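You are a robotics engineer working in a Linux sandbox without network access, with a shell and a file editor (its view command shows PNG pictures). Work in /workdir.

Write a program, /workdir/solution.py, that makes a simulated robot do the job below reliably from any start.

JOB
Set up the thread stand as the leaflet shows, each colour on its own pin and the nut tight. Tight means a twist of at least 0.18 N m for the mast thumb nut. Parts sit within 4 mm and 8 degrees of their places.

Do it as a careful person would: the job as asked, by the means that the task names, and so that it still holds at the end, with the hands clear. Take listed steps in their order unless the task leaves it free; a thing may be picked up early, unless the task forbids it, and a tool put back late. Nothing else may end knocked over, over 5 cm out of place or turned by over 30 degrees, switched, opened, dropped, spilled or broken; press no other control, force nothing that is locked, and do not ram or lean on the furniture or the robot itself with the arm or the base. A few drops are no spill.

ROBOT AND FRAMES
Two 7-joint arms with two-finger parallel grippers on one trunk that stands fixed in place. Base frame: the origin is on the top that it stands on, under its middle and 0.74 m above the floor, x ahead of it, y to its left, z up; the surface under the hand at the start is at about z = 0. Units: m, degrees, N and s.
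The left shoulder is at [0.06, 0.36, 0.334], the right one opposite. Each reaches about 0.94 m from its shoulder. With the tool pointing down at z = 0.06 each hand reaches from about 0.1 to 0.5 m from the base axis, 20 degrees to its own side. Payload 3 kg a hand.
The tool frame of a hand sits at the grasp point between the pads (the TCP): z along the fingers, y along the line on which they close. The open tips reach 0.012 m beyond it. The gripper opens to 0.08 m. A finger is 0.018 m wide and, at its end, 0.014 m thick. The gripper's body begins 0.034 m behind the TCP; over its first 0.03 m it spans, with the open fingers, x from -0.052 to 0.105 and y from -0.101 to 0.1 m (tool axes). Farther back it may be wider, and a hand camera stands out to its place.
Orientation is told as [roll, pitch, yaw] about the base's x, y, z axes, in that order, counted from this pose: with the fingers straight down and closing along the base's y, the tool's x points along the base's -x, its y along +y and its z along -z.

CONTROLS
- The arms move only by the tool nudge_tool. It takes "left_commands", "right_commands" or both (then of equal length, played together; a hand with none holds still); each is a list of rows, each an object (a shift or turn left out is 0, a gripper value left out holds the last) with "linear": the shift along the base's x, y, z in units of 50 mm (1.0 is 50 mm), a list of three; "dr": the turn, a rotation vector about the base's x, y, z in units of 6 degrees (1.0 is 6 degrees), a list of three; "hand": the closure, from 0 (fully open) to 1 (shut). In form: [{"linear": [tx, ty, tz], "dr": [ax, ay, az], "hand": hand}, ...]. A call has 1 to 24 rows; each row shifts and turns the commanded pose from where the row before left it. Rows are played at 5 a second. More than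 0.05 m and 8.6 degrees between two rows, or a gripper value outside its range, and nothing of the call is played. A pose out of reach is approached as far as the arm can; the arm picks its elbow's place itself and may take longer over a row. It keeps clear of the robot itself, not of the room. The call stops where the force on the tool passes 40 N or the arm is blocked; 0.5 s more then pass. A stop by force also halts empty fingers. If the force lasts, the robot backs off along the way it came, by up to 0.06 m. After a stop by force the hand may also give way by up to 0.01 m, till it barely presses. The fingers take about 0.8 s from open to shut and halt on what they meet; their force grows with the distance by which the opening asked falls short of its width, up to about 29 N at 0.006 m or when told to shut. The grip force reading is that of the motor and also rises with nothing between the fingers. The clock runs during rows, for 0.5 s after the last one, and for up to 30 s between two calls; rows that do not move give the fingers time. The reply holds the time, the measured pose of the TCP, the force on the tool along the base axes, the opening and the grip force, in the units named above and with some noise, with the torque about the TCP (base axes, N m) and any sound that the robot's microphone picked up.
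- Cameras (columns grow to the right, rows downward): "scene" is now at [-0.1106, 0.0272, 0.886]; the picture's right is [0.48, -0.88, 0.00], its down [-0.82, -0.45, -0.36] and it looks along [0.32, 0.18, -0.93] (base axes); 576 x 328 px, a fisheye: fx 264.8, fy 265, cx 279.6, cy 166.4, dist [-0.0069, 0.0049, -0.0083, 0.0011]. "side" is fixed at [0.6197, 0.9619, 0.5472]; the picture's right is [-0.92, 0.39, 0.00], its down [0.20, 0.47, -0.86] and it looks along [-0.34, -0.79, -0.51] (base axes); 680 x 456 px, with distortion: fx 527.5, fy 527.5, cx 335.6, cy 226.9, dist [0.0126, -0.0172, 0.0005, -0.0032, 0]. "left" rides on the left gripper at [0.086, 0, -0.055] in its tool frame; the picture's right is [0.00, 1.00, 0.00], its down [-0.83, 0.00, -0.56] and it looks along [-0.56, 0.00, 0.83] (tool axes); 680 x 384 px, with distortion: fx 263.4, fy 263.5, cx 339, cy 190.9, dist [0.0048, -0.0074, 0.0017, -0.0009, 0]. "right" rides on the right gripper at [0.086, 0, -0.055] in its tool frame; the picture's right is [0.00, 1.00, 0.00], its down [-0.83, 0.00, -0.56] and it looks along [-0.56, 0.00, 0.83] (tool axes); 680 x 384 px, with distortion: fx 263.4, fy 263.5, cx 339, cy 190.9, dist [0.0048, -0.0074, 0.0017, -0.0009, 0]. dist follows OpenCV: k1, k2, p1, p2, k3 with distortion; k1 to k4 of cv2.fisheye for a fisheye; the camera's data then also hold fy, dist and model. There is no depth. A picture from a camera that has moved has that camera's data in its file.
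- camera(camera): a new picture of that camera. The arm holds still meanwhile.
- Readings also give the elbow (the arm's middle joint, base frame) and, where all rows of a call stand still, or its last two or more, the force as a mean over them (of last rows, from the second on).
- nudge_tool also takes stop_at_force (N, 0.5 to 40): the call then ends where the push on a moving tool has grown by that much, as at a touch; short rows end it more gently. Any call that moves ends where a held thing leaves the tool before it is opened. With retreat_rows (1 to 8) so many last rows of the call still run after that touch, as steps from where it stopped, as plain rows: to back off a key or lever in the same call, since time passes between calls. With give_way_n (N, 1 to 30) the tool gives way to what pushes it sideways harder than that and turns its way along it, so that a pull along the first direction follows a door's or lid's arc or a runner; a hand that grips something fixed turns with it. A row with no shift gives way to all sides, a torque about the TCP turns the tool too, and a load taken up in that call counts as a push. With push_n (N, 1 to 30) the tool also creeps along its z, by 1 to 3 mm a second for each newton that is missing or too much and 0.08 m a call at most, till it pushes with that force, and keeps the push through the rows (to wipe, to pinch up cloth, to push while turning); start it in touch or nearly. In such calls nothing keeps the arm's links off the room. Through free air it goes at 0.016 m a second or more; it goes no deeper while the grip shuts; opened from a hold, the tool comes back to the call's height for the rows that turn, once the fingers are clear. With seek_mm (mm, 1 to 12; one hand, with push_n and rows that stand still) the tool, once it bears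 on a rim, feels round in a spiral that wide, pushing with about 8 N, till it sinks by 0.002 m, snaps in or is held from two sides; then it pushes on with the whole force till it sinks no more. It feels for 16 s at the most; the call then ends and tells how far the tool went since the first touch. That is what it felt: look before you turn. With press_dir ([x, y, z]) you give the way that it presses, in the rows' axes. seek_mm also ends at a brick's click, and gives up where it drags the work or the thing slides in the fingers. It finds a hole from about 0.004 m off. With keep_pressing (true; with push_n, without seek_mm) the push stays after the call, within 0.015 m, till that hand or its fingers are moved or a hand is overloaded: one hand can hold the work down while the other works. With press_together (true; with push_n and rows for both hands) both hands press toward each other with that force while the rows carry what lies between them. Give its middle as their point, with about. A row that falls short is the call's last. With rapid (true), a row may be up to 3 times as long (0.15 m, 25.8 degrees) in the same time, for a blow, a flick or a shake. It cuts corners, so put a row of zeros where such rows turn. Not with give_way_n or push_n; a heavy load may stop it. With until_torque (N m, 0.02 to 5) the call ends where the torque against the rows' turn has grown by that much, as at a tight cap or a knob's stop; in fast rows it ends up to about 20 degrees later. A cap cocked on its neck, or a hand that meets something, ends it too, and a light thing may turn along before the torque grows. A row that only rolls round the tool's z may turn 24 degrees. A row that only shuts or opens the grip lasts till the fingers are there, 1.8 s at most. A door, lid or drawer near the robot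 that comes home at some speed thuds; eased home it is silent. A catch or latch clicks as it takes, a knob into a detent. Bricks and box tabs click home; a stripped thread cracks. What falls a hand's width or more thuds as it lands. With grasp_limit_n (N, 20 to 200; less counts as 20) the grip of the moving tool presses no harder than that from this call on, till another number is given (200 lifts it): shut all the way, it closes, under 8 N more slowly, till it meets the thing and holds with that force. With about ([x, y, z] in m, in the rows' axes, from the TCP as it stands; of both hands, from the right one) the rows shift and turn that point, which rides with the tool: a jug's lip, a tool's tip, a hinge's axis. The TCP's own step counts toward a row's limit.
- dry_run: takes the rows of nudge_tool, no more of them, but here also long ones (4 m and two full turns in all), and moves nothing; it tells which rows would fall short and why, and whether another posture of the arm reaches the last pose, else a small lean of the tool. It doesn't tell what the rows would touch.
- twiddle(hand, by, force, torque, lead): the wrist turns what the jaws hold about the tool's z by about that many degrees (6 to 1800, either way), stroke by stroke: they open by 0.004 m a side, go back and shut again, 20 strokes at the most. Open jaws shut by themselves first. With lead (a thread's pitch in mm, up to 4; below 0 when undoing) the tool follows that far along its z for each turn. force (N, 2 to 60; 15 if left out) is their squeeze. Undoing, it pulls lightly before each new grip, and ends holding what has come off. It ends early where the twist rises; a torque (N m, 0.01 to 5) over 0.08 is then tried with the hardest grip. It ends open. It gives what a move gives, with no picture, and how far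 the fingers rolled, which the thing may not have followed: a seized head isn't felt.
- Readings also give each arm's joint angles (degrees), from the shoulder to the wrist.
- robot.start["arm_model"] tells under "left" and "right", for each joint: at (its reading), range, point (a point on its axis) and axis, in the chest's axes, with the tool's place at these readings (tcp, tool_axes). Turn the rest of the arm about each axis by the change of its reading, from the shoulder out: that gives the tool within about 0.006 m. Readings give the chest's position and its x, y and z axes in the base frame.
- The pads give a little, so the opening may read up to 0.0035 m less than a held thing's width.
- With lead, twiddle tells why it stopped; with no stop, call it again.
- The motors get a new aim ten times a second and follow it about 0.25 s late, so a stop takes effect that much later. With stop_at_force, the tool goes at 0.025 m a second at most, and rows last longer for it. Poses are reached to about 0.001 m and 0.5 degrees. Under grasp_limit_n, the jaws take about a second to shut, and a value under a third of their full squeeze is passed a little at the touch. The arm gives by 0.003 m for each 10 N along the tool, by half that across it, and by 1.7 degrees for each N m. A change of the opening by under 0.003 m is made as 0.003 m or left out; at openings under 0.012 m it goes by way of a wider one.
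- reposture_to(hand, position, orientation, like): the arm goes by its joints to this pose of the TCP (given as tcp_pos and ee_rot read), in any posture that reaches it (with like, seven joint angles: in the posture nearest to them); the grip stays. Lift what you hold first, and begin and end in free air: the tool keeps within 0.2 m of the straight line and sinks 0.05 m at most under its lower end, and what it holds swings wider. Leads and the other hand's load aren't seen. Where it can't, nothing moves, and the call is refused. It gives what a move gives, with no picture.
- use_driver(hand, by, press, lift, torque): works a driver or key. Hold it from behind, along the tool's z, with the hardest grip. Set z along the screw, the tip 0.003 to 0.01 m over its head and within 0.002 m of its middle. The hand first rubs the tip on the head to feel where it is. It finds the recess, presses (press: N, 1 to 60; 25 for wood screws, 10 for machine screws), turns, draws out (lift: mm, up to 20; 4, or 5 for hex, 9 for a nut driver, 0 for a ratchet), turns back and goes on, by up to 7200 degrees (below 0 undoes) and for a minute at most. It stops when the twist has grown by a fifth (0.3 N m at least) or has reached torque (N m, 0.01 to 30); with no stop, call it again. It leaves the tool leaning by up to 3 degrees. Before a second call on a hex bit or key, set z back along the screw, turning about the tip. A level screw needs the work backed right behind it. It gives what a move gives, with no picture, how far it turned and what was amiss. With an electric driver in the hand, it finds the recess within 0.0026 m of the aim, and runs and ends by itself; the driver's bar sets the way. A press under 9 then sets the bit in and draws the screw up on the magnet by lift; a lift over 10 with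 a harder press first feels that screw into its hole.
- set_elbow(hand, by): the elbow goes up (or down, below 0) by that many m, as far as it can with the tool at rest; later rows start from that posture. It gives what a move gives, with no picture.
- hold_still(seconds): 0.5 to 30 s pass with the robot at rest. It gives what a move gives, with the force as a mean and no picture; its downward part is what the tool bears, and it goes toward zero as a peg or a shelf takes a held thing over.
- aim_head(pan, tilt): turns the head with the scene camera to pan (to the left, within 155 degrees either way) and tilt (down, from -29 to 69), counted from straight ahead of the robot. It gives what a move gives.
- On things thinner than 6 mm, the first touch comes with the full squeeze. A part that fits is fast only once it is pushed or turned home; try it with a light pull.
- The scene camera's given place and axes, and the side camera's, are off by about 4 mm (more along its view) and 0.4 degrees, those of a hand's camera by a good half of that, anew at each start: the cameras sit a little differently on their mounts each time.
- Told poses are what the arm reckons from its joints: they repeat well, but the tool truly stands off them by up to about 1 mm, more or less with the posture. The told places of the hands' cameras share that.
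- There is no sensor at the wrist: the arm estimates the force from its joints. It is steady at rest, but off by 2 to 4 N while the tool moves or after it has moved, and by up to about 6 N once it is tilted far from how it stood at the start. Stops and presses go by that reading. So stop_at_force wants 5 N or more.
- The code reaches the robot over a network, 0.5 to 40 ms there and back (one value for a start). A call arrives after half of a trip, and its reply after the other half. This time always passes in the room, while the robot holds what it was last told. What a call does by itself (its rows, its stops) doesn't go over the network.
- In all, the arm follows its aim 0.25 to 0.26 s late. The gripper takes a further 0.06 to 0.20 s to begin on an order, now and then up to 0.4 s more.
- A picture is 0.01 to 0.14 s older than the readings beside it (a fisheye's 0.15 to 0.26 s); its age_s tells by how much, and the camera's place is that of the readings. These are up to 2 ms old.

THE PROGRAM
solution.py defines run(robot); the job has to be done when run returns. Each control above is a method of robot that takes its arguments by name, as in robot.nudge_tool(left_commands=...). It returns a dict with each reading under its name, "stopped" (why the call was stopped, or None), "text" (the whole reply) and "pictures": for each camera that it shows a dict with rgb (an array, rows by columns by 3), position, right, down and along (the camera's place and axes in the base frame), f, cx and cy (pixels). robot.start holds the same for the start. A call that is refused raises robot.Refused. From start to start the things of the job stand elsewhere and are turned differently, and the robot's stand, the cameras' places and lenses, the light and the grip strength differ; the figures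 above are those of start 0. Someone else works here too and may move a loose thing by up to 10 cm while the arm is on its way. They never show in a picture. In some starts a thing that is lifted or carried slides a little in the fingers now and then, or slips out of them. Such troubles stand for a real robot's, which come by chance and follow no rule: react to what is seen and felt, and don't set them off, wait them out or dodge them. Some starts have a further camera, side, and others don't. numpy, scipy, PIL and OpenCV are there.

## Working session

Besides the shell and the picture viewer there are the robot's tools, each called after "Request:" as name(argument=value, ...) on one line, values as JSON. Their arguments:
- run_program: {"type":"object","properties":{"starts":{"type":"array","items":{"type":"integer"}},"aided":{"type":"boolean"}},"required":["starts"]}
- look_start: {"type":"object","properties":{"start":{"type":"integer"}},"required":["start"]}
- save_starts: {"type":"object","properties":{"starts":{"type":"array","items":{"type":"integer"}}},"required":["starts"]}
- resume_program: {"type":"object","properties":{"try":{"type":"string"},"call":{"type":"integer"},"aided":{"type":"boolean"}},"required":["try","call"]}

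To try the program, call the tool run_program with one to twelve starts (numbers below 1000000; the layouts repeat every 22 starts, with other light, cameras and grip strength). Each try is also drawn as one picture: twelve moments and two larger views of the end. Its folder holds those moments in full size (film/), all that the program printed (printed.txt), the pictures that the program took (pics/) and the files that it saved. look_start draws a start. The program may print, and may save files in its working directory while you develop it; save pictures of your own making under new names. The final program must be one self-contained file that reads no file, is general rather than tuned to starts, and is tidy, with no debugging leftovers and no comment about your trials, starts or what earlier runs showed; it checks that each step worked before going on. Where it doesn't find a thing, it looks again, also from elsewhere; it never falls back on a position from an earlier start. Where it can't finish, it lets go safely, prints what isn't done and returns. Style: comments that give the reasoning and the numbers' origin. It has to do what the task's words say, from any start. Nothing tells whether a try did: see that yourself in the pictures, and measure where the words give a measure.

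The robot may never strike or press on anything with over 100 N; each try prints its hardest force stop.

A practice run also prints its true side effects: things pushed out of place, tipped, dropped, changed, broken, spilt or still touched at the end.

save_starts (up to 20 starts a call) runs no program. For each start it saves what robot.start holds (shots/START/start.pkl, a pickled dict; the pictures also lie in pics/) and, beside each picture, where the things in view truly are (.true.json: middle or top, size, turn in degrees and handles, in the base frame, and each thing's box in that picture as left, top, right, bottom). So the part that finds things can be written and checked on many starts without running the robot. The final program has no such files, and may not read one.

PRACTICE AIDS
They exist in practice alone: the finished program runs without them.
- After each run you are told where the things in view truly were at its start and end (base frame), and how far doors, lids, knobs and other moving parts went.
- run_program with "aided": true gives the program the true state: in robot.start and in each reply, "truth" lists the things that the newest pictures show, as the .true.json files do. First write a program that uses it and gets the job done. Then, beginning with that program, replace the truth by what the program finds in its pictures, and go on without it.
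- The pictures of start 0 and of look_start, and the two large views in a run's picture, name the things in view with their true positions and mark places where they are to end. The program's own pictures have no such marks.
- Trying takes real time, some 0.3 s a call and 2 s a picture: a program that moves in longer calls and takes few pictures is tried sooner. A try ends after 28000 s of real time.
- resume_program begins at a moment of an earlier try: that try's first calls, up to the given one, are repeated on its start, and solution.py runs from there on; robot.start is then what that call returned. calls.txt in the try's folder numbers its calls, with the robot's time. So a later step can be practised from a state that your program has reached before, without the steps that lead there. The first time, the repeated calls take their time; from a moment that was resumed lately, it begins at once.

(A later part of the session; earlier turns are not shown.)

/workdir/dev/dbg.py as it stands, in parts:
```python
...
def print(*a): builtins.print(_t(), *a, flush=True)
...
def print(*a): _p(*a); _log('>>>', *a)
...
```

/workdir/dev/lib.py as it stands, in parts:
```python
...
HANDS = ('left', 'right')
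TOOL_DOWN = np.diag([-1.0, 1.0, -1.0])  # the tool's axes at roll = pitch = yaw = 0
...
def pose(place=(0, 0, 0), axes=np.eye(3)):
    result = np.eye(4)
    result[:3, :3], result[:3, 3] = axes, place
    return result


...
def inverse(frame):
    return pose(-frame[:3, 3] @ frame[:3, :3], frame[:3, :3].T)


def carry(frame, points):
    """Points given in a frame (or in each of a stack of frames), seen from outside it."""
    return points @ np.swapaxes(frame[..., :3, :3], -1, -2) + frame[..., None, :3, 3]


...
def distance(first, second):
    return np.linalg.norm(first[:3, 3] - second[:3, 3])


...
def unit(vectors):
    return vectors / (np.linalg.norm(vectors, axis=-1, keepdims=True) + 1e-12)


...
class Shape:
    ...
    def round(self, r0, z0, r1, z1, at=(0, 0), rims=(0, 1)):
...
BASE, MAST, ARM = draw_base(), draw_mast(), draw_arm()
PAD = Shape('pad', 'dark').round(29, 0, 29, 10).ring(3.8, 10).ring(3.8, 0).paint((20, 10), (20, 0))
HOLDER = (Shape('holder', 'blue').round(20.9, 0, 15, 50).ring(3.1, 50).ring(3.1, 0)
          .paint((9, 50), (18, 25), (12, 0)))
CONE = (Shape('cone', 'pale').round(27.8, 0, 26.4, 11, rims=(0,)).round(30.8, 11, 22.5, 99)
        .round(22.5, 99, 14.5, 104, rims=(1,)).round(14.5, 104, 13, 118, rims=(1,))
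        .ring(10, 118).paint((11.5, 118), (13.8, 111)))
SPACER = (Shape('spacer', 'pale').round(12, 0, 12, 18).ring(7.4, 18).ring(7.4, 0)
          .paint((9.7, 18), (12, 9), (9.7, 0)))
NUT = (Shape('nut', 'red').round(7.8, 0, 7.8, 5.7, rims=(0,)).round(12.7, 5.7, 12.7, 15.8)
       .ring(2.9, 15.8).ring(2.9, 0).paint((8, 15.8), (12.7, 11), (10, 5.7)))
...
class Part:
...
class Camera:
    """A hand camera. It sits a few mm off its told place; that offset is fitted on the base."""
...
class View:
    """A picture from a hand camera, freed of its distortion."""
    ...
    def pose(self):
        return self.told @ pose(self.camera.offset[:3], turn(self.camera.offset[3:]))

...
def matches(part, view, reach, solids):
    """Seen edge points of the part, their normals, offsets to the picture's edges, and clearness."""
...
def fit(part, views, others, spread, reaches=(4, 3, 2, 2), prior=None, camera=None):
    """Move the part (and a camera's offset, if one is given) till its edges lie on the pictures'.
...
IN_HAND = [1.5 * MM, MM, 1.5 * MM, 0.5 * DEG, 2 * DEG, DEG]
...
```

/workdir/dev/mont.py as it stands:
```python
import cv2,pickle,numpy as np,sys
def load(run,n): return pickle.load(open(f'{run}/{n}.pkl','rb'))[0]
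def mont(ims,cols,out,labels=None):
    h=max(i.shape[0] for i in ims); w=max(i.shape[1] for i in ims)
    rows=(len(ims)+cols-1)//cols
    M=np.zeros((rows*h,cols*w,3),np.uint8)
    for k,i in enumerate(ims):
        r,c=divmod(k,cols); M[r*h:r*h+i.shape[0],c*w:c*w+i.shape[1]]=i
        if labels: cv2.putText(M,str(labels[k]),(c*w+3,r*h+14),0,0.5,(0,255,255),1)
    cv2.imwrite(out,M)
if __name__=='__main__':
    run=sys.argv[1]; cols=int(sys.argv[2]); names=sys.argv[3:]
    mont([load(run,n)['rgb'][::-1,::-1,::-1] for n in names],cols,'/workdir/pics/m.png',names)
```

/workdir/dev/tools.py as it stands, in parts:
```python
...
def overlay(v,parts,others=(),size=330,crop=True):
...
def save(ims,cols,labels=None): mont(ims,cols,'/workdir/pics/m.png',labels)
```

```bash
cd /workdir; cat /tmp/ps.txt; cat /tmp/fa.txt | uniq -c | cut -c1-300; grep -E "CAL|SURVEY|>>>" runs/016_start4/log.txt | head -40 | cut -c1-200;  grep -E "CAL|SURVEY" runs/016_start5/log.txt | cut -c1-200; ls runs/016_start4/pics | head -20
```

```text
USER       PID %CPU %MEM    VSZ   RSS TTY      STAT START   TIME COMMAND
root         1  0.2  0.3  67796 15212 ?        S<Ll 09:34   0:48 /process_api --firecracker-init --addr 0.0.0.0:2024 --max-ws-buffer-size 32768 --block-local-connections --log-vsock-port 5002 --contro
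               total        used        free      shared  buff/cache   available
Mem:            3984         706        3178          13         321        3278
Swap:              0           0           0
      2    A picture is left out: the right arm finds no way there
      1    NOWAY pad [ 137.9 -518.4   -0. ] tilt 0.0 yaw 0.1 rel mast [-345.1  -73.4]
      8    Once more: the left arm finds no way there.
      1 8  padL2.0 padL2.9/10 padL4.1/10 padL2.9 holR1.9/10 holR2.0/10 holR0.6 holR4.5/10 masR1.7 conL2.3 conR2.3 conR2.3 conR2.6 guiR2.8 spaR2.5/10 guiR1.3 nut*R5.8/45 nutL16.1 | swings 140 calls 427 187s
      1 9  padR1.7 padR2.2 padR1.7 padL4.2/20 holR1.3/10 holR0.2 holR1.7 holR0.4 masR1.3 conR2.4 conL2.3 conR5.2/10 conL7.8/45 guiL3.5 spaL0.8 guiL2.6/10 nut*L2.1/10 nutR1.1 | swings 148 calls 433 46s
      2    A picture is left out: the right arm finds no way there
      1 10  padL1.9 padL1.8 padL2.9/10 padL4.1/10 holL0.2 holL1.1/10 holL0.4 holL2.5/32 masR1.9 conR2.0 conL2.3 conR2.9 conR5.8/10 guiR3.0 spaL3.8/20 guiL3.5/20 nut*R2.4/10 nutR1.7 | swings 146 calls 429 46s
      1    A picture is left out: the right arm finds no way there
      1    !! unreachable left [409.8  -7.3 237.3] [-45.6   0.4  -0.8 133.2   0.   46.4 206.4]
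      1    !! unreachable left [409.8  -7.3 237.3] [-45.5   0.4  -0.9 133.2   0.   46.4 209. ]
      1    !! unreachable left [409.8  -7.3 237.3] [-45.3   0.4  -1.1 133.2   0.   46.4 209. ]
      1    !! unreachable left [409.8  -7.3 237.3] [-45.2   0.4  -1.2 133.2   0.   46.4 209. ]
      1    !! unreachable left [409.8  -7.3 237.3] [-45.1   0.4  -1.3 133.2   0.   46.4 209. ]
      1    !! unreachable left [409.8  -7.3 236.8] [-44.9   0.4  -1.5 133.2   0.   46.3 209. ]
      1    !! unreachable left [409.8  -7.3 236.8] [-44.8   0.4  -1.6 133.2   0.   46.3 209. ]
      1    !! unreachable left [409.8  -7.3 236.8] [-44.6   0.4  -1.8 133.2   0.   46.3 209. ]
      1    !! unreachable left [409.8  -7.3 236.8] [-44.5   0.4  -1.9 133.2   0.   46.3 209. ]
      1    !! unreachable left [409.8  -7.3 236.8] [-44.3   0.4  -2.1 133.2   0.   46.3 209. ]
      1    !! unreachable left [409.8  -7.3 236.8] [-44.2   0.4  -2.2 133.2   0.   46.3 209. ]
      1    !! unreachable left [409.8  -7.3 254.1] [-44.4  -1.1  -2.  132.3  -0.1  48.8 209. ]
      1    !! unreachable left [409.8  -7.3 254.1] [-44.8  -1.1  -1.6 132.3  -0.   48.8 209. ]
      1    !! unreachable left [409.8  -7.3 254.1] [-45.2  -1.1  -1.2 132.3  -0.   48.8 209. ]
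      1 11  padL2.0 padL1.7 padL1.9 padL2.8 holL0.2 holL0.2 holL0.5 holR1.1 masR1.3 conR2.0 conR2.1 conR2.1 conR5.3/10 guiL5.5/20 spaL1.6/10 guiL3.5/20 nut*L1.4/10 nutL0.9 | swings 115 calls 395 39s
      1 12  padL2.4 padL1.6 padL1.7 padL5.7/32 holR0.5 holR0.6 holR1.9 holR0.2 masR1.3 conR2.0 conL2.5 conL7.0/45 conR7.6/45 guiL5.2/10 spaL0.6 guiL3.6/20 nutL0.7 | swings 127 calls 402 60s
      1 13  padL2.5 padL1.7 padL1.6 padL5.4/20 holL0.7 holL0.2 holL0.2 holR3.9/10 masR1.3 conR2.0 conR2.0 conL2.7 conR5.6/10 guiL5.3/10 spaL0.6 guiL3.6/20 nutL1.7 | swings 126 calls 398 38s
      2    A picture is left out: the right arm finds no way there
      1    NOWAY pad [ 147.1 -515.     0. ] tilt 0.0 yaw 0.1 rel mast [-335.9  -70. ]
      1    NOWAY nut [ 307.8 -505.5    8. ] tilt 0.0 yaw -0.0 rel mast [-175.2  -60.5]
      1    Once more: no way is found to take a nut.
      1    NOWAY nut [ 360. -365.    8.] tilt 0.0 yaw 0.0 rel mast [-123.   80.]
      1    Once more: no way is found to take a nut.
      1    NOWAY nut [ 360. -365.    8.] tilt 0.0 yaw 0.0 rel mast [-123.   80.]
      1    Once more: no way is found to take a nut.
      1    NOWAY nut [ 360. -365.    8.] tilt 0.0 yaw 0.0 rel mast [-123.   80.]
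      1    Once more: no way is found to take a nut.
      1    NOWAY nut [ 360. -365.    8.] tilt 0.0 yaw 0.0 rel mast [-123.   80.]
      1    Once more: no way is found to take a nut.
      1    NOWAY nut [ 360. -365.    8.] tilt 0.0 yaw 0.0 rel mast [-123.   80.]
      1    Once more: no way is found to take a nut.
      1    NOWAY nut [ 360. -365.    8.] tilt 0.0 yaw 0.0 rel mast [-123.   80.]
      1    Once more: no way is found to take a nut.
      1    NOWAY nut [ 360. -365.    8.] tilt 0.0 yaw 0.0 rel mast [-123.   80.]
      1    Once more: no way is found to take a nut.
      1    NOWAY nut [ 360. -365.    8.] tilt 0.0 yaw 0.0 rel mast [-123.   80.]
      1    Once more: no way is found to take a nut.
      1    NOWAY nut [ 360. -365.    8.] tilt 0.0 yaw 0.0 rel mast [-123.   80.]
      1    Once more: no way is found to take a nut.
      1   FAIL the tries are used up
      1 14  padL1.9 padL2.9 padL4.2/20 padL3.0/10 holR1.9/10 holL1.6/10 holR1.8 holR2.5/10 masR1.6 conL2.3 conL2.5 conL2.0 conL4.4/10 guiR3.1 spaR0.9 guiR1.2 | swings 126 calls 381 102s
      1 15  padR2.3 padR1.9 padR1.7 padL2.6 holR1.9 holR0.2 holR0.2 holR0.5 masR1.3 conR2.7 conL2.7 conR3.8 conL7.6/45 guiL3.7 spaL0.9 guiL2.8/10 nutL0.8 | swings 131 calls 406 45s
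      2    A picture is left out: the right arm finds no way there
      1    NOWAY pad [ 167.8 -501.8    0. ] tilt 0.0 yaw 0.2 rel mast [-315.2  -56.8]
      1    !! unreachable right [ 298.  -209.4  119.6] [ 32.3 -13.8   0.9 171.   -5.   32.4 -12.4]
      1    !! unreachable right [ 298.  -209.4  117.6] [ 32.2 -13.3   0.9 171.   -5.1  31.9 -12.4]
      3    !! unreachable right [ 298.  -209.4  115.6] [ 32.2 -12.8   1.  171.   -5.2  31.5 -12.3]
      1    !! unreachable right [ 298.  -209.4  111.9] [ 32.1 -11.8   1.  171.   -5.3  30.5 -12.1]
      3    !! unreachable right [ 298.  -209.4  111.6] [ 31.2 -11.8   2.  171.   -4.9  30.4 -12.4]
      1    NOWAY nut [ 304.8 -463.6    8. ] tilt 0.0 yaw -0.0 rel mast [-178.2  -18.6]
      1    Once more: no way is found to take a nut.
      1    NOWAY nut [ 360. -365.    8.] tilt 0.0 yaw 0.0 rel mast [-123.   80.]
      1    Once more: no way is found to take a nut.
      1    NOWAY nut [ 360. -365.    8.] tilt 0.0 yaw 0.0 rel mast [-123.   80.]
      1    Once more: no way is found to take a nut.
      1    NOWAY nut [ 360. -365.    8.] tilt 0.0 yaw 0.0 rel mast [-123.   80.]
      1    Once more: no way is found to take a nut.
      1    NOWAY nut [ 360. -365.    8.] tilt 0.0 yaw 0.0 rel mast [-123.   80.]
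      1    Once more: no way is found to take a nut.
      1    NOWAY nut [ 360. -365.    8.] tilt 0.0 yaw 0.0 rel mast [-123.   80.]
      1    Once more: no way is found to take a nut.
      1    NOWAY nut [ 360. -365.    8.] tilt 0.0 yaw 0.0 rel mast [-123.   80.]
      1    Once more: no way is found to take a nut.
      1    NOWAY nut [ 360. -365.    8.] tilt 0.0 yaw 0.0 rel mast [-123.   80.]
      1    Once more: no way is found to take a nut.
      1    NOWAY nut [ 360. -365.    8.] tilt 0.0 yaw 0.0 rel mast [-123.   80.]
      1    Once more: no way is found to take a nut.
      1    NOWAY nut [ 360. -365.    8.] tilt 0.0 yaw 0.0 rel mast [-123.   80.]
      1    Once more: no way is found to take a nut.
      1   FAIL the tries are used up
      1 16  padL2.0 padL2.5 padL4.7/10 padL1.6 holL0.9 holR2.1/10 holR0.8 holR7.0 masR1.6 conL2.3 conR2.3 conR2.3 conL2.9 guiR3.2 spaR3.3/20 guiR1.2 | swings 129 calls 386 89s
      1 17  padR2.3 padL1.9 padL1.7 padL4.5/20 holR0.5 holR0.5 holR1.8 holL0.5 masL1.3 conR2.3 conR2.3 conL2.9 conR6.7/32 guiL5.3/10 spaL0.6 guiL3.5/20 nutR4.6 | swings 146 calls 422 41s
      2    A picture is left out: the right arm finds no way there
      1    NOWAY pad [ 185.5 -383.4    8. ] tilt 0.0 yaw -0.0 rel mast [-247.5  -38.4]
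      1 18  padL2.1 padL2.3 padL4.6/20 padL2.7 holL0.4 holL1.5/10 holL3.0/32 holR8.1/10 masR1.7 conR2.0 conR2.4 conR4.3/10 conL8.1/60 guiR5.8/20 spaL1.9/10 guiL4.5/32 nut*L1.9/10 nutL1.5 | swings 151 calls 435 81s
      1    NOWAY pad [ 225.1 -367.4    8. ] tilt 0.0 yaw -0.0 rel mast [-257.9  -72.4]
      1 19  padR2.1 padL1.9 padL2.9/10 padL1.6 holL0.4 holL0.2 holL0.2 holR3.9/10 masR1.3 conR2.0 conR2.2 conR2.6 conL7.4/45 guiL5.5/20 spaR2.3 guiL3.9/20 nut*L1.6/10 nutR1.6 | swings 138 calls 422 58s
      1 20  padR1.8 padR2.3 padL2.2 padL6.6/32 holR0.5 holR1.4 holL0.8 holR3.5/10 masR1.3 conL2.5 conL3.8 conR6.7/20 conL7.4/45 guiL3.6 spaR1.0 guiL3.1/10 nut*L2.8/20 nutR1.1 | swings 153 calls 438 63s
      2    A picture is left out: the right arm finds no way there
      1    NOWAY pad [ 203.8 -379.4    8. ] tilt 0.0 yaw 0.2 rel mast [-279.2  -34.4]
      1    NOWAY holder [ 302.8 -430.     6.1] tilt 16.9 yaw -0.0 rel mast [-180.2  -85. ]
      1    NOWAY holder [ 475.1 -393.     8. ] tilt 0.0 yaw -0.0 rel mast [ -7.9 -48. ]
      1 21  padL1.9 padL1.6 padL1.6 padL1.6 holL1.1/10 holL0.2 holL0.2 holL0.2 masR1.6 conR2.0 conR2.0 conR2.1 conL7.4/45 guiR2.9 spaR0.6 guiL3.9/20 nut*L2.6/10 nutR1.5 | swings 129 calls 409 58s
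[  39.2    6 c35 p12] CAL [-0.1 -0.5  0.8] [ 0.5  0.4 -3.6] base [414.4 143.3   1.1] tilt 0.2 yaw -0.9 s0.78
[  39.2    6 c35 p12] CAL [-0.2 -2.2  2.3] [ 1.3  3.1 -1.6] base [414.5 145.1   0.4] tilt 0.5 yaw -0.8 s0.78
[  53.9    7 c42 p14] CAL [-0.8  0.   1.5] [-1.3  0.4 -3.6] base [416.2 142.8   1.5] tilt 0.1 yaw -0.9 s0.78
[  66.4    7 c51 p16] CAL [ 0.2 -2.1  2.4] [ 0.1  2.7 -1.7] base [415.5 145.3   0.2] tilt 0.4 yaw -0.8 s0.78
[  66.4   79 c51 p16] SURVEY base [415.5 145.3   0.2] tilt 0.4 yaw -0.8 s0.78 
[  66.4   79 c51 p16] SURVEY mast [ 482.2 -143.     7.8] tilt 0.1 yaw -0.9 s0.65 
[  66.4   79 c51 p16] SURVEY cone [345.1 338.    9.4] tilt 0.0 yaw -0.2 s0.92 [33.8 64.1]
[  66.4   79 c51 p16] SURVEY cone [251.1 339.9   9.3] tilt 0.0 yaw -0.3 s0.91 [ 22.1 104.9]
[  66.4   79 c51 p16] SURVEY cone [270.2 443.8   9.6] tilt 0.1 yaw -0.2 s0.78 [69.4 69.9]
[  66.4   79 c51 p16] SURVEY cone [379.9 428.4   9.4] tilt 0.0 yaw 0.2 s0.78 [112.6 102.1]
[  66.4   79 c51 p16] SURVEY holder [414.7 -87.9   8. ] tilt 0.1 yaw 0.1 s0.96 
[  66.4   79 c51 p16] SURVEY holder [484.6 -57.7   8. ] tilt 0.1 yaw 0.0 s0.95 
[  66.4   79 c51 p16] SURVEY holder [419.6  -7.5   8. ] tilt 0.1 yaw 0.0 s0.92 
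[  66.4   79 c51 p16] SURVEY holder [ 450.  -190.8    8. ] tilt 0.1 yaw 0.0 s0.89 
[  66.4   79 c51 p16] SURVEY guide arm [312.8 576.8  15.7] tilt 0.0 yaw -1.1 s0.91 
[  66.4   79 c51 p16] SURVEY guide arm [311.9 527.   14.9] tilt 0.0 yaw -1.1 s0.88 
[  66.4   79 c51 p16] SURVEY pad [219.2   0.5   8. ] tilt 0.0 yaw -0.1 s0.98 
[  66.4   79 c51 p16] SURVEY pad [342.7 -93.1   8. ] tilt 0.0 yaw -0.1 s0.97 
[  66.4   79 c51 p16] SURVEY pad [339.4  -9.9   8. ] tilt 0.0 yaw 0.2 s0.97 
[  66.4   79 c51 p16] SURVEY pad [ 147.2 -189.5    0. ] tilt 0.0 yaw -0.0 s0.89 
[  66.4   79 c51 p16] SURVEY nut [ 241.4 -118.5    8. ] tilt 0.0 yaw -0.0 s0.86 
[  66.4   79 c51 p16] SURVEY spacer [481.3   1.3   8. ] tilt 0.0 yaw -0.1 s0.93 
[  66.4   79 c51 p16] >>> survey 18 parts
[ 151.1   83 c88 p25] >>> Once more: the pad for black is not home.
[ 200.6   88 c120 p33] >>> Once more: the pad for black is not home.
[ 224.4   91 c133 p36] >>> Once more: the base is not where it was.
[ 228.6   92 c136 p37] >>> Once more: the base is not where it was.
[ 232.9   93 c139 p38] >>> Once more: the base is not where it was.
[ 281.3  102 c160 p42] >>> Once more: the base is not where it was.
[ 287.0  103 c164 p43] >>> Once more: the base is not where it was.
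[ 292.5  105 c168 p44] >>> Once more: the base is not where it was.
[ 350.5  112 c195 p48] >>> A pad has been moved by 12 mm.
[ 350.5  112 c195 p48] >>> Once more: the base is not where it was.
[ 355.8  113 c199 p49] >>> Once more: the base is not where it was.
[ 360.8  114 c203 p50] >>> Once more: the base is not where it was.
[ 395.9  120 c218 p52] >>> A pad has been moved by 12 mm.
[ 395.9  120 c218 p52] >>> Once more: things have changed round a pad.
[ 433.1  128 c235 p55] >>> Once more: the base is not where it was.
[ 438.3  130 c239 p56] >>> Once more: the base is not where it was.
[ 445.4  130 c244 p57] >>> Once more: the base is not where it was.
[  33.4    5 c33 p12] CAL [ 0.2  1.5 -3.9] [-0.6 -0.4  2.5] base [355.6  47.5   1.3] tilt 0.3 yaw -0.0 s0.92
[  33.4    5 c33 p12] CAL [ 0.4  3.3 -2.2] [ 0.4  1.6 -1.4] base [357.7  50.8   1.3] tilt 0.4 yaw 0.1 s0.92
[  71.1  235 c38 p14] CAL [ 3.   0.7 -4.5] [-0.5  0.2  2.4] base [354.5  50.9   1.3] tilt 0.2 yaw -0.1 s0.92
[  85.2  235 c48 p16] CAL [ 0.6  2.3 -2.9] [ 2.2  1.8 -1. ] base [355.6  51.3   1.1] tilt 0.3 yaw 0.1 s0.92
[  85.2  298 c48 p16] SURVEY base [355.6  51.3   1.1] tilt 0.3 yaw 0.1 s0.92 
[  85.2  298 c48 p16] SURVEY mast [ 486.5 -244.1    9.2] tilt 0.0 yaw 89.0 s0.61 
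[  85.2  298 c48 p16] SURVEY cone [236.7 321.7   8.9] tilt 0.1 yaw 0.2 s0.87 [70.2 71.5]
[  85.2  298 c48 p16] SURVEY cone [273.3 237.4   9.2] tilt 0.1 yaw 0.3 s0.86 [ 21.8 105.4]
[  85.2  298 c48 p16] SURVEY cone [357.7 223.7   8.5] tilt 0.1 yaw 0.1 s0.85 [37.  65.2]
[  85.2  298 c48 p16] SURVEY cone [357.1 318.6  10.1] tilt 0.1 yaw -0.4 s0.69 [115.3 100.6]
[  85.2  298 c48 p16] SURVEY holder [ 412.1 -208.7    8.9] tilt 0.1 yaw 0.0 s0.96 
[  85.2  298 c48 p16] SURVEY holder [ 420.9 -108.6    8.7] tilt 0.1 yaw 0.0 s0.96 
[  85.2  298 c48 p16] SURVEY holder [ 486.  -158.8    8.4] tilt 0.1 yaw 0.0 s0.96 
[  85.2  298 c48 p16] SURVEY holder [ 462.  -289.5    8.5] tilt 0.1 yaw -0.2 s0.93 
[  85.2  298 c48 p16] SURVEY guide arm [319.5 460.7  15.2] tilt 0.0 yaw 0.1 s0.95 
[  85.2  298 c48 p16] SURVEY guide arm [474.4 246.9  13.3] tilt 56.0 yaw 90.8 s0.66 
[  85.2  298 c48 p16] SURVEY pad [ 253.9 -198.9    8.8] tilt 0.0 yaw 0.2 s0.94 
[  85.2  298 c48 p16] SURVEY pad [ 340.7 -110.7    8.7] tilt 0.0 yaw 0.0 s0.93 
[  85.2  298 c48 p16] SURVEY pad [ 253.7 -110.9    9. ] tilt 0.0 yaw 0.3 s0.91 
[  85.2  298 c48 p16] SURVEY pad [ 141.3 -219.8    1. ] tilt 0.0 yaw 0.1 s0.83 
[  85.2  298 c48 p16] SURVEY nut [ 341.  -273.7    8.9] tilt 0.0 yaw 0.1 s0.88 
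[  85.2  298 c48 p16] SURVEY spacer [ 513.1 -290.5    8.1] tilt 0.0 yaw -0.1 s0.72 
000_left.json
000_left.png
000_right.json
000_right.png
000_scene.json
000_scene.png
000_side.json
000_side.png
005_right.json
005_right.png
007_right.json
007_right.png
011_right.json
011_right.png
013_right.json
013_right.png
016_right.json
016_right.png
019_right.json
019_right.png
```

View /workdir/runs/016_start4/film.png

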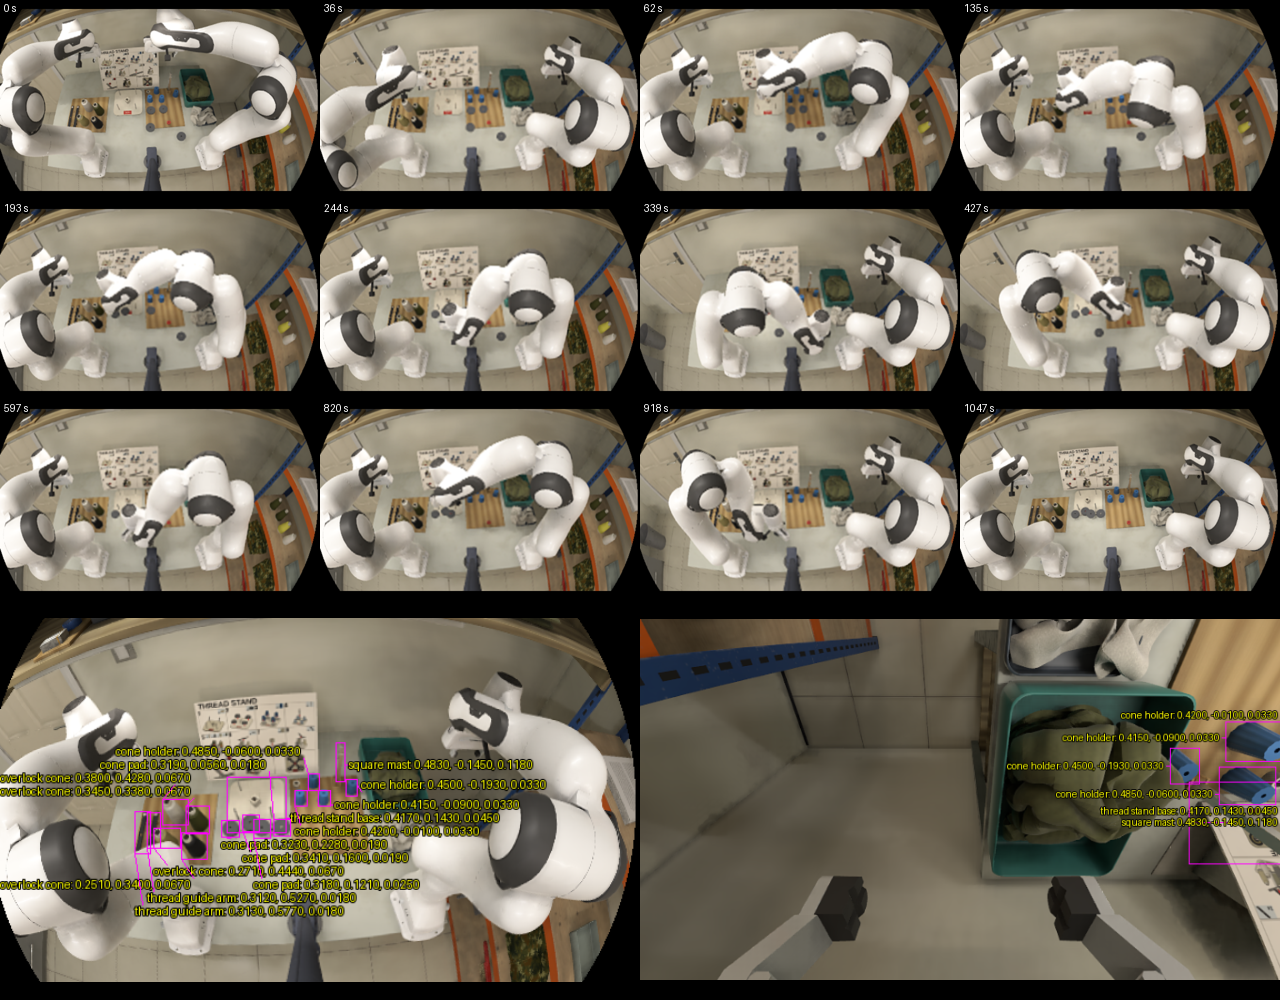

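```bash
cd /workdir; awk '/PLAN/{n++} n==1' runs/016_start4/log.txt | cut -c1-215; ls runs/016_start4/pics | grep png | sed -n '20,32p' | tr '\n' ' '; sed -n 1,8p runs/016_start4/calls.txt
```

```text
[  66.4   80 c51 p16] PLAN right pad [219.2   0.5   8. ] tilt 0.0 yaw -0.1 s0.98 -> pad for black cost 1.7
[  97.6   80 c52 p16]   nudge r 31.2s [389.4 188.7 197.8] [  0.3   0.  -60.1] F[-1.  -0.2 -0.8] gap 75.9  
[  99.9   80 c53 p16]   repos r 2.3s [334.   83.3 182.3] [ -1.5  -2.5 -45.3] F[ 0.6 -0.6 -0.2] gap 75.9 dq [  1. -22.   5.  26. -21. -12.  -3.] err 3.6 room 28 
[ 101.4   80 c54 p16]   repos r 1.5s [219.2   0.1 159.9] [  0.2   0.  -20.4] F[0.2 0.3 0.6] gap 75.9 dq [ -3. -22.   8.  26. -23. -12.  -2.] err 5.3 room 28 
[ 101.4   80 c55 p17]   look 17
[ 107.2   80 c56 p17]   nudge r 5.8s [219.    1.3  42.2] [ -0.3  -0.1 -19.9] F[-0.5 -0.2  0.7] gap 75.9 stop_at_force=7 
[ 107.2   80 c57 p18]   look 18
[ 109.2   81 c58 p18]   nudge r 2.0s [219.6  -0.4  22. ] [  0.1   0.  -19.9] F[-0.3 -0.3  1. ] gap 75.9 stop_at_force=7 
[ 111.2   81 c59 p18]   nudge r 2.0s [219.5  -0.4  22.1] [  0.1   0.  -20.4] F[-0.5 -0.2  1.1] gap 49.0  
[ 113.5   81 c60 p18]   nudge r 2.3s [219.6  -0.6  56.7] [  0.1   0.  -20.4] F[-1.2 -0.8  0.5] gap 49.0 stop_at_force=20 
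[ 113.5   81 c60 p18] TOOK pad [219.5  -0.1  42.1] tilt 0.1 yaw -0.3 s0.94 gap 49.0 lean 0
[ 115.7   81 c61 p18]   nudge r 2.2s [220.8  -0.3 161.5] [  0.    0.3 -20. ] F[-0.4 -0.7 -0.2] gap 49.0  
[ 117.1   81 c62 p18]   repos r 1.4s [317.5 101.7 192.6] [  1.2  -5.2 -23.4] F[-0.7  0.3 -0.7] gap 49.0 dq [-10.  19.   8. -25.  13.   8. -10.] err 1.2 room 28 
[ 119.3   81 c63 p18]   repos r 2.2s [358.4 202.9 162.6] [  0.3  -0.1 -20.7] F[-0.6 -0.8  0.8] gap 49.0 dq [-14.  20.  12. -25.  15.   8. -12.] err 0.3 room 28 
[ 121.5   81 c64 p18]   nudge r 2.2s [368.6 230.8 163.2] [  0.6   0.1 -20.7] F[-0.8 -0.7 -0.3] gap 49.0 stop_at_force=7 
[ 121.5   81 c65 p19]   look 19
[ 121.5   81 c65 p19] LOAD 19 0.53 hold [-3.1  0.5 16.8] [-0.1 -0.9 -0. ] moved [-3.6  0.1  2.2]
[ 121.5   81 c65 p19] TRACK [19] base [415.4 145.2  -0. ] tilt 0.2 yaw -0.7 s0.90 | 
[ 124.1   81 c66 p19]   nudge r 2.6s [358.2 203.7 162.1] [  0.2  -0.1 -20.7] F[-0.2  0.8  0.7] gap 49.0 stop_at_force=7 
[ 125.2   81 c67 p19]   nudge r 1.1s [355.4 203.8 162.6] [  0.1   0.4 -20.7] F[-0.8  0.1  0.9] gap 49.0 stop_at_force=7 
[ 127.9   81 c68 p19]   nudge r 2.7s [355.  204.3 118.9] [  0.    0.9 -20.8] F[-0.4 -1.4  0.3] gap 49.0 stop_at_force=7 
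[ 127.9   81 c69 p20]   look 20
[ 127.9   81 c69 p20] LOAD 20 0.65 hold [-8.4  2.7 21.7] [ 0.  -3.8  0. ] moved [-10.5  -0.1   6.4]
[ 127.9   82 c69 p20] TRACK [19, 20] base [415.3 144.9  -0.3] tilt 0.1 yaw -0.7 s0.90 | 
[ 129.3   82 c70 p20]   nudge r 1.4s [349.9 206.5 123.9] [  0.4   4.2 -20.7] F[ 0.2 -0.8 -0.5] gap 49.0 stop_at_force=7 
[ 130.4   82 c71 p20]   nudge r 1.1s [349.7 206.5 122.6] [ -0.1   4.1 -21.2] F[-0.1 -0.6  0.2] gap 49.0 stop_at_force=7 
[ 130.4   82 c72 p21]   look 21
[ 130.4   82 c72 p21] LOAD 21 0.61 hold [-9.2  2.7 22.6] [-0.1 -4.8 -0. ] moved [-11.6   0.1   7.1]
[ 130.4   82 c72 p21] TRACK [19, 21] base [415.4 145.1  -0.2] tilt 0.1 yaw -0.7 s0.92 | 
[ 131.9   82 c73 p21]   nudge r 1.5s [349.4 207.1 124.9] [  0.2   4.7 -20.3] F[-0.2  0.5 -0.3] gap 49.0 stop_at_force=7 
[ 133.0   82 c74 p21]   nudge r 1.1s [349.4 206.1 124.6] [  0.2   4.7 -20.8] F[-0.3  0.3 -0.4] gap 49.0 stop_at_force=7 
[ 133.0   82 c75 p22]   look 22
[ 133.0   82 c75 p22] LOAD 22 0.58 hold [-9.1  3.1 23.3] [-0.2 -5.1 -0.1] moved [-11.9  -0.1   7.8]
[ 133.0   82 c75 p22] TRACK [19, 22] base [415.4 145.2  -0.3] tilt 0.2 yaw -0.7 s0.91 | 
[ 134.9   82 c76 p22]   nudge r 1.9s [348.6 207.7 116.2] [ -0.2   4.9 -20.8] F[0.  1.  0.3] gap 49.0 stop_at_force=7 
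[ 137.0   82 c77 p22]   nudge r 2.1s [349.2 206.8 105.1] [ -0.2   4.9 -20.8] F[-0.4  0.7  1.5] gap 49.0 stop_at_force=7 stopped in row 8 (right hand): the force on the tool changed by as much as was asked; the comma
[ 138.7   82 c78 p22]   hold_ r 1.7s [349.2 206.8 105.1] [ -0.2   4.9 -20.8] F[-0.6  0.8  1.4] gap 49.0 seconds=1.2 
[ 138.7   82 c78 p22] THREAD True height 67.9 entry 76
[ 139.7   82 c79 p22]   nudge r 1.0s [349.1 206.9 104.6] [ -0.2   4.9 -20.8] F[-0.8  0.5  0.8] gap 49.0 stop_at_force=7 stopped in row 2 (right hand): the force on the tool changed by as much as was asked; the comma
[ 141.4   82 c80 p22]   hold_ r 1.7s [349.2 206.9 105. ] [ -0.2   4.9 -20.8] F[-0.7  0.7  0.7] gap 49.0 seconds=1.2 
[ 142.8   82 c81 p22]   nudge r 1.4s [349.1 207.  105. ] [ -0.2   4.9 -20.8] F[-0.7  0.7  0.7] gap 76.2  
[ 144.1   82 c82 p22]   nudge r 1.3s [349.3 206.8 113.6] [ -0.2   4.9 -20.8] F[-0.6  0.8  0. ] gap 76.2 stop_at_force=12 
[ 144.1   82 c83 p23]   look 23
[ 144.1   82 c83 p23] TRACK [23] base [415.5 145.2  -0.3] tilt 0.2 yaw -0.7 s0.88 | 
[ 144.1   82 c83 p23] SITS False [23] pad [357.9 203.8  12.9] tilt 0.2 yaw -0.8 s0.05 off [-0.3 -0.  -0.9]
[ 145.9   83 c84 p23]   nudge r 1.8s [349.7 206.6 174.1] [ -0.2   4.9 -20.8] F[-1.7 -0.1 -0.1] gap 76.2  
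[ 148.3   83 c85 p23]   repos r 2.4s [325.5 147.  182.9] [ 0.1 -0.1 59.9] F[-0.2 -0.3  0.1] gap 76.2 dq [-18. -12.  20.  16. -18.  -7. -68.] err 1.5 room 28 
[ 148.3   83 c86 p24]   look 24
[ 151.1   83 c87 p24]   repos r 2.8s [296.6 225.5 183.3] [ -0.1   0.  -20.1] F[-0.2  0.1  1.5] gap 76.2 dq [  4.   9.   2. -14.  -1.   5.  86.] err 0.3 room 28 
[ 151.1   83 c88 p25]   look 25
[ 151.1   83 c88 p25] TRACK [23, 24, 25] base [415.3 145.2  -0.1] tilt 0.2 yaw -0.8 s0.90 | 
[ 151.1   83 c88 p25] SITS False [23, 24, 25] pad [358.6 204.6  18.8] tilt 0.3 yaw -0.8 s0.03 off [0.5 0.7 4.7]
[ 151.1   83 c88 p25] >>> Once more: the pad for black is not home.
061_right.png 067_right.png 070_right.png 081_right.png 086_right.png 089_right.png 092_right.png 102_right.png 105_right.png 108_right.png 112_right.png 115_right.png 125_right.png 1 3.2 s nudge_tool
2 7.5 s nudge_tool
3 9.0 s reposture_to
4 9.0 s camera
5 10.7 s reposture_to
6 10.7 s camera
7 12.0 s reposture_to
8 13.3 s reposture_to
```

```bash
cd /workdir/dev; cat >> tools.py <<'EOF'
import glob,re
SH={s.name:s for s in (BASE,MAST,ARM,PAD,HOLDER,CONE,SPACER,NUT)}
class Run:
    """Looks of a try made with dbg.py: r=Run('016_start4'); v,parts,load,L=r[19]"""
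    def __init__(s,name):
        s.dir=glob.glob(f'/workdir/runs/{name}*')[0];s.L={};f=open(s.dir+'/looks.pkl','rb')
        try:
            while True: l=pickle.load(f);s.L[l['n']]=l
        except EOFError: pass
        s.files=sorted((p for p in glob.glob(s.dir+'/pics/*.png') if not p.split('/')[-1].startswith('000')),key=lambda p:int(p.split('/')[-1].split('_')[0]));s.cams={h:Camera() for h in HANDS}
    def __getitem__(s,n):
        l=s.L[n];cam=s.cams[l['hand']];cam.offset=l['offset'].copy();cam.gains=l['gains']
        v=View(dict(l['pic'],rgb=cv2.imread(s.files[n-1])[...,::-1].copy()),cam,l['tool'],l['gap']);v.n=n
        parts=[Part(SH[a],p) for a,p,_ in l['parts']];load=next((p for p,x in zip(parts,l['parts']) if x[2]),None)
        return v,parts,load,l
EOF
python3 - <<'EOF'
from tools import *
r=Run('016_start4');ims=[]
for n in (18,19,20,21):
    v,parts,load,l=r[n]
    p=load or min(parts,key=lambda p:distance(p.pose,v.tool))
    ims.append(overlay(v,[p],size=500))
print(l['truth'][:3] if l['truth'] else None)
save(ims,2)
EOF
```

```text
[{'name': 'thread stand base', 'centre': [0.417, 0.143, 0.045], 'size': [0.2, 0.2, 0.09], 'yaw': -91.0, 'tilt': 0, 'foot_top_z': [0.0, 0.09]}, {'name': 'cone pad', 'centre': [0.35, 0.206, 0.114], 'size': [0.058, 0.058, 0.01], 'yaw': 3.0, 'tilt': 4, 'foot_top_z': [0.106, 0.121]}, {'name': 'cone holder', 'centre': [0.42, -0.01, 0.033], 'size': [0.043, 0.043, 0.05], 'yaw': -90.0, 'tilt': 0, 'foot_top_z': [0.008, 0.058]}]
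```

View /workdir/pics/m.png

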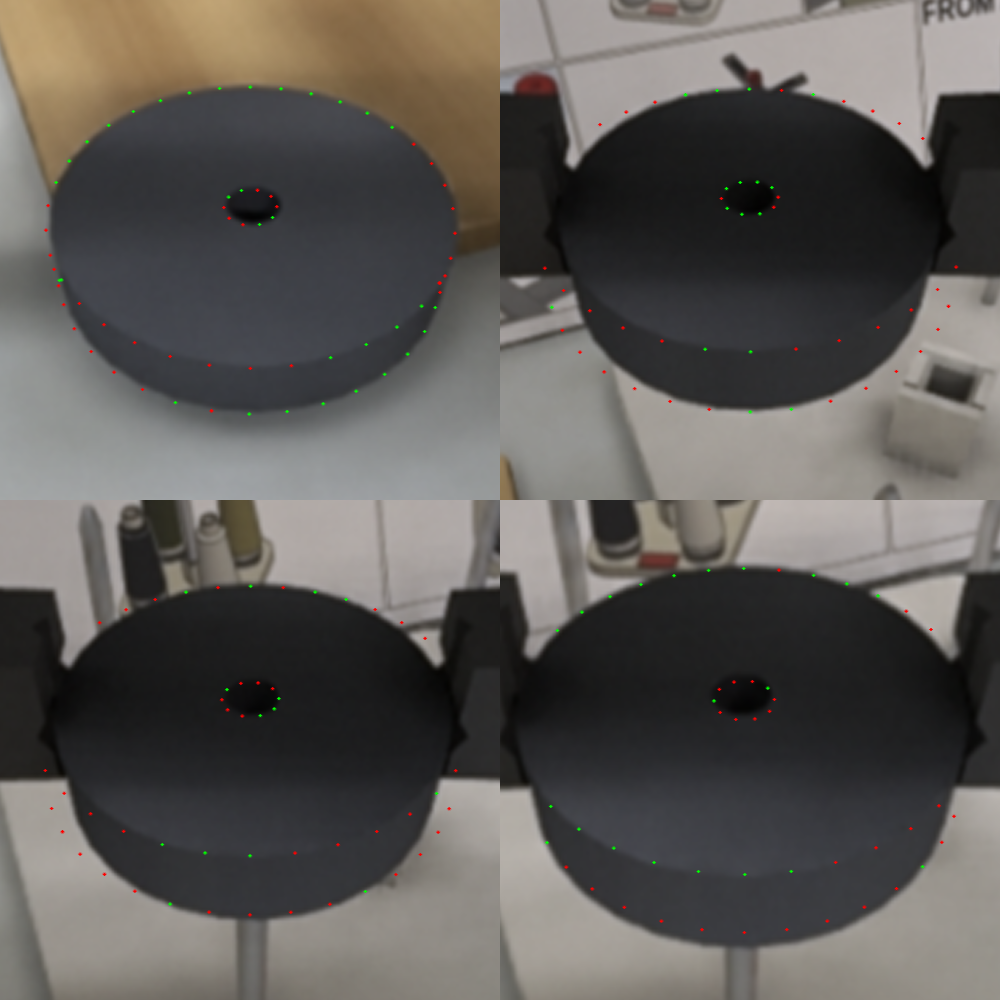

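```bash
cd /workdir/dev; python3 - <<'EOF'
from tools import *
import copy
def squeezed(sx,sy,sz):
    s=copy.copy(PAD);S=np.array([sx,sy,sz]);s.points=(PAD.points-[0,0,.005])*S+[0,0,.005];s.tangents=unit(PAD.tangents*S);s.rounds=[];s.spots=PAD.spots*S
    s.solids=[p/np.r_[sx,sy,1,1] for p in PAD.solids];return s
for run,ns in (('016_start4',(19,20,21)),('016_start5',(17,19,20,21,22))):
  r=Run(run)
  for n in ns:
    v,parts,load,l=r[n]
    if not load: continue
    T=l['tool'];hold=pose([0,0,.0146],TOOL_DOWN);res=[]
    for sx in (.98,1,1.02,1.04,1.06):
      for sy in (.86,.88,.9,.92,.94):
       for sz in (1,1.05):
        p=Part(squeezed(sx,sy,sz),T@inverse(hold));fit(p,[v],[],(T[:3,:3],IN_HAND),(6,4,3,2,2))
        pts,nn,off,cl,sh=matches(p,v,2,np.zeros((0,18,4)))
        res.append((np.sqrt(np.average(off**2,weights=cl)),sx,sy,sz,(inverse(T)@p.pose)[:3,3]*1e3))
    res.sort(key=lambda a:a[0])
    tr=min([t for t in l['truth'] if 'pad' in t['name']],key=lambda t:np.linalg.norm(t['centre']-T[:3,3]))
    print(n,l['gap'],'true mid in tool',carry(inverse(T),np.array([tr['centre']]))[0]*1e3,[(round(a[0],2),*a[1:]) for a in res[:3]])
EOF
```

```text
19 0.049 true mid in tool [-1.6 -0.3  9.2] [(np.float64(0.37), 1.02, 0.88, 1, array([-1.4,  0.5, 15.6])), (np.float64(0.37), 1.06, 0.92, 1.05, array([-5.2,  0.5, 18.3])), (np.float64(0.38), 1.06, 0.9, 1, array([-3.5,  0.5, 16.9]))]
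20 0.049 true mid in tool [-1.2  0.1  8.9] [(np.float64(0.24), 1.04, 0.88, 1, array([-1.8,  0.3, 15.6])), (np.float64(0.25), 1.02, 0.88, 1, array([-1.4,  0.3, 15.4])), (np.float64(0.25), 0.98, 0.86, 1, array([ 0.7,  0.3, 14. ]))]
21 0.049 true mid in tool [-1.1 -0.3  8.5] [(np.float64(0.31), 1.06, 0.92, 1.05, array([-5.4,  0.7, 17.9])), (np.float64(0.31), 1.02, 0.9, 1.05, array([-3.4,  0.7, 16.6])), (np.float64(0.31), 1.02, 0.88, 1, array([-1.7,  0.7, 15.2]))]
19 0.0482 true mid in tool [-0.1  0.5  9.6] [(np.float64(0.22), 1.06, 0.9, 1.05, array([-4.4,  0.5, 17.5])), (np.float64(0.23), 1, 0.86, 1, array([-0.1,  0.6, 14.2])), (np.float64(0.23), 1.04, 0.88, 1, array([-2.2,  0.6, 15.8]))]
20 0.0482 true mid in tool [-0.4 -0.2  9.7] [(np.float64(0.2), 1.02, 0.88, 1.05, array([-2. ,  0.1, 16. ])), (np.float64(0.21), 1.06, 0.9, 1.05, array([-4.1,  0.1, 17.5])), (np.float64(0.21), 1.04, 0.88, 1, array([-1.9,  0.1, 15.7]))]
21 0.0482 true mid in tool [-0.4  0.2 10.5] [(np.float64(0.2), 1.06, 0.9, 1.05, array([-4.4,  0.3, 17.7])), (np.float64(0.21), 1.02, 0.88, 1.05, array([-2.3,  0.4, 16.2])), (np.float64(0.21), 1.02, 0.86, 1, array([-0.6,  0.4, 14.7]))]
22 0.0482 true mid in tool [-0.   0.1  9.6] [(np.float64(0.28), 1.06, 0.9, 1.05, array([-4.6,  0.3, 17.3])), (np.float64(0.28), 1.02, 0.88, 1.05, array([-2.5,  0.4, 15.8])), (np.float64(0.29), 1.04, 0.88, 1, array([-2.5,  0.4, 15.5]))]
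```

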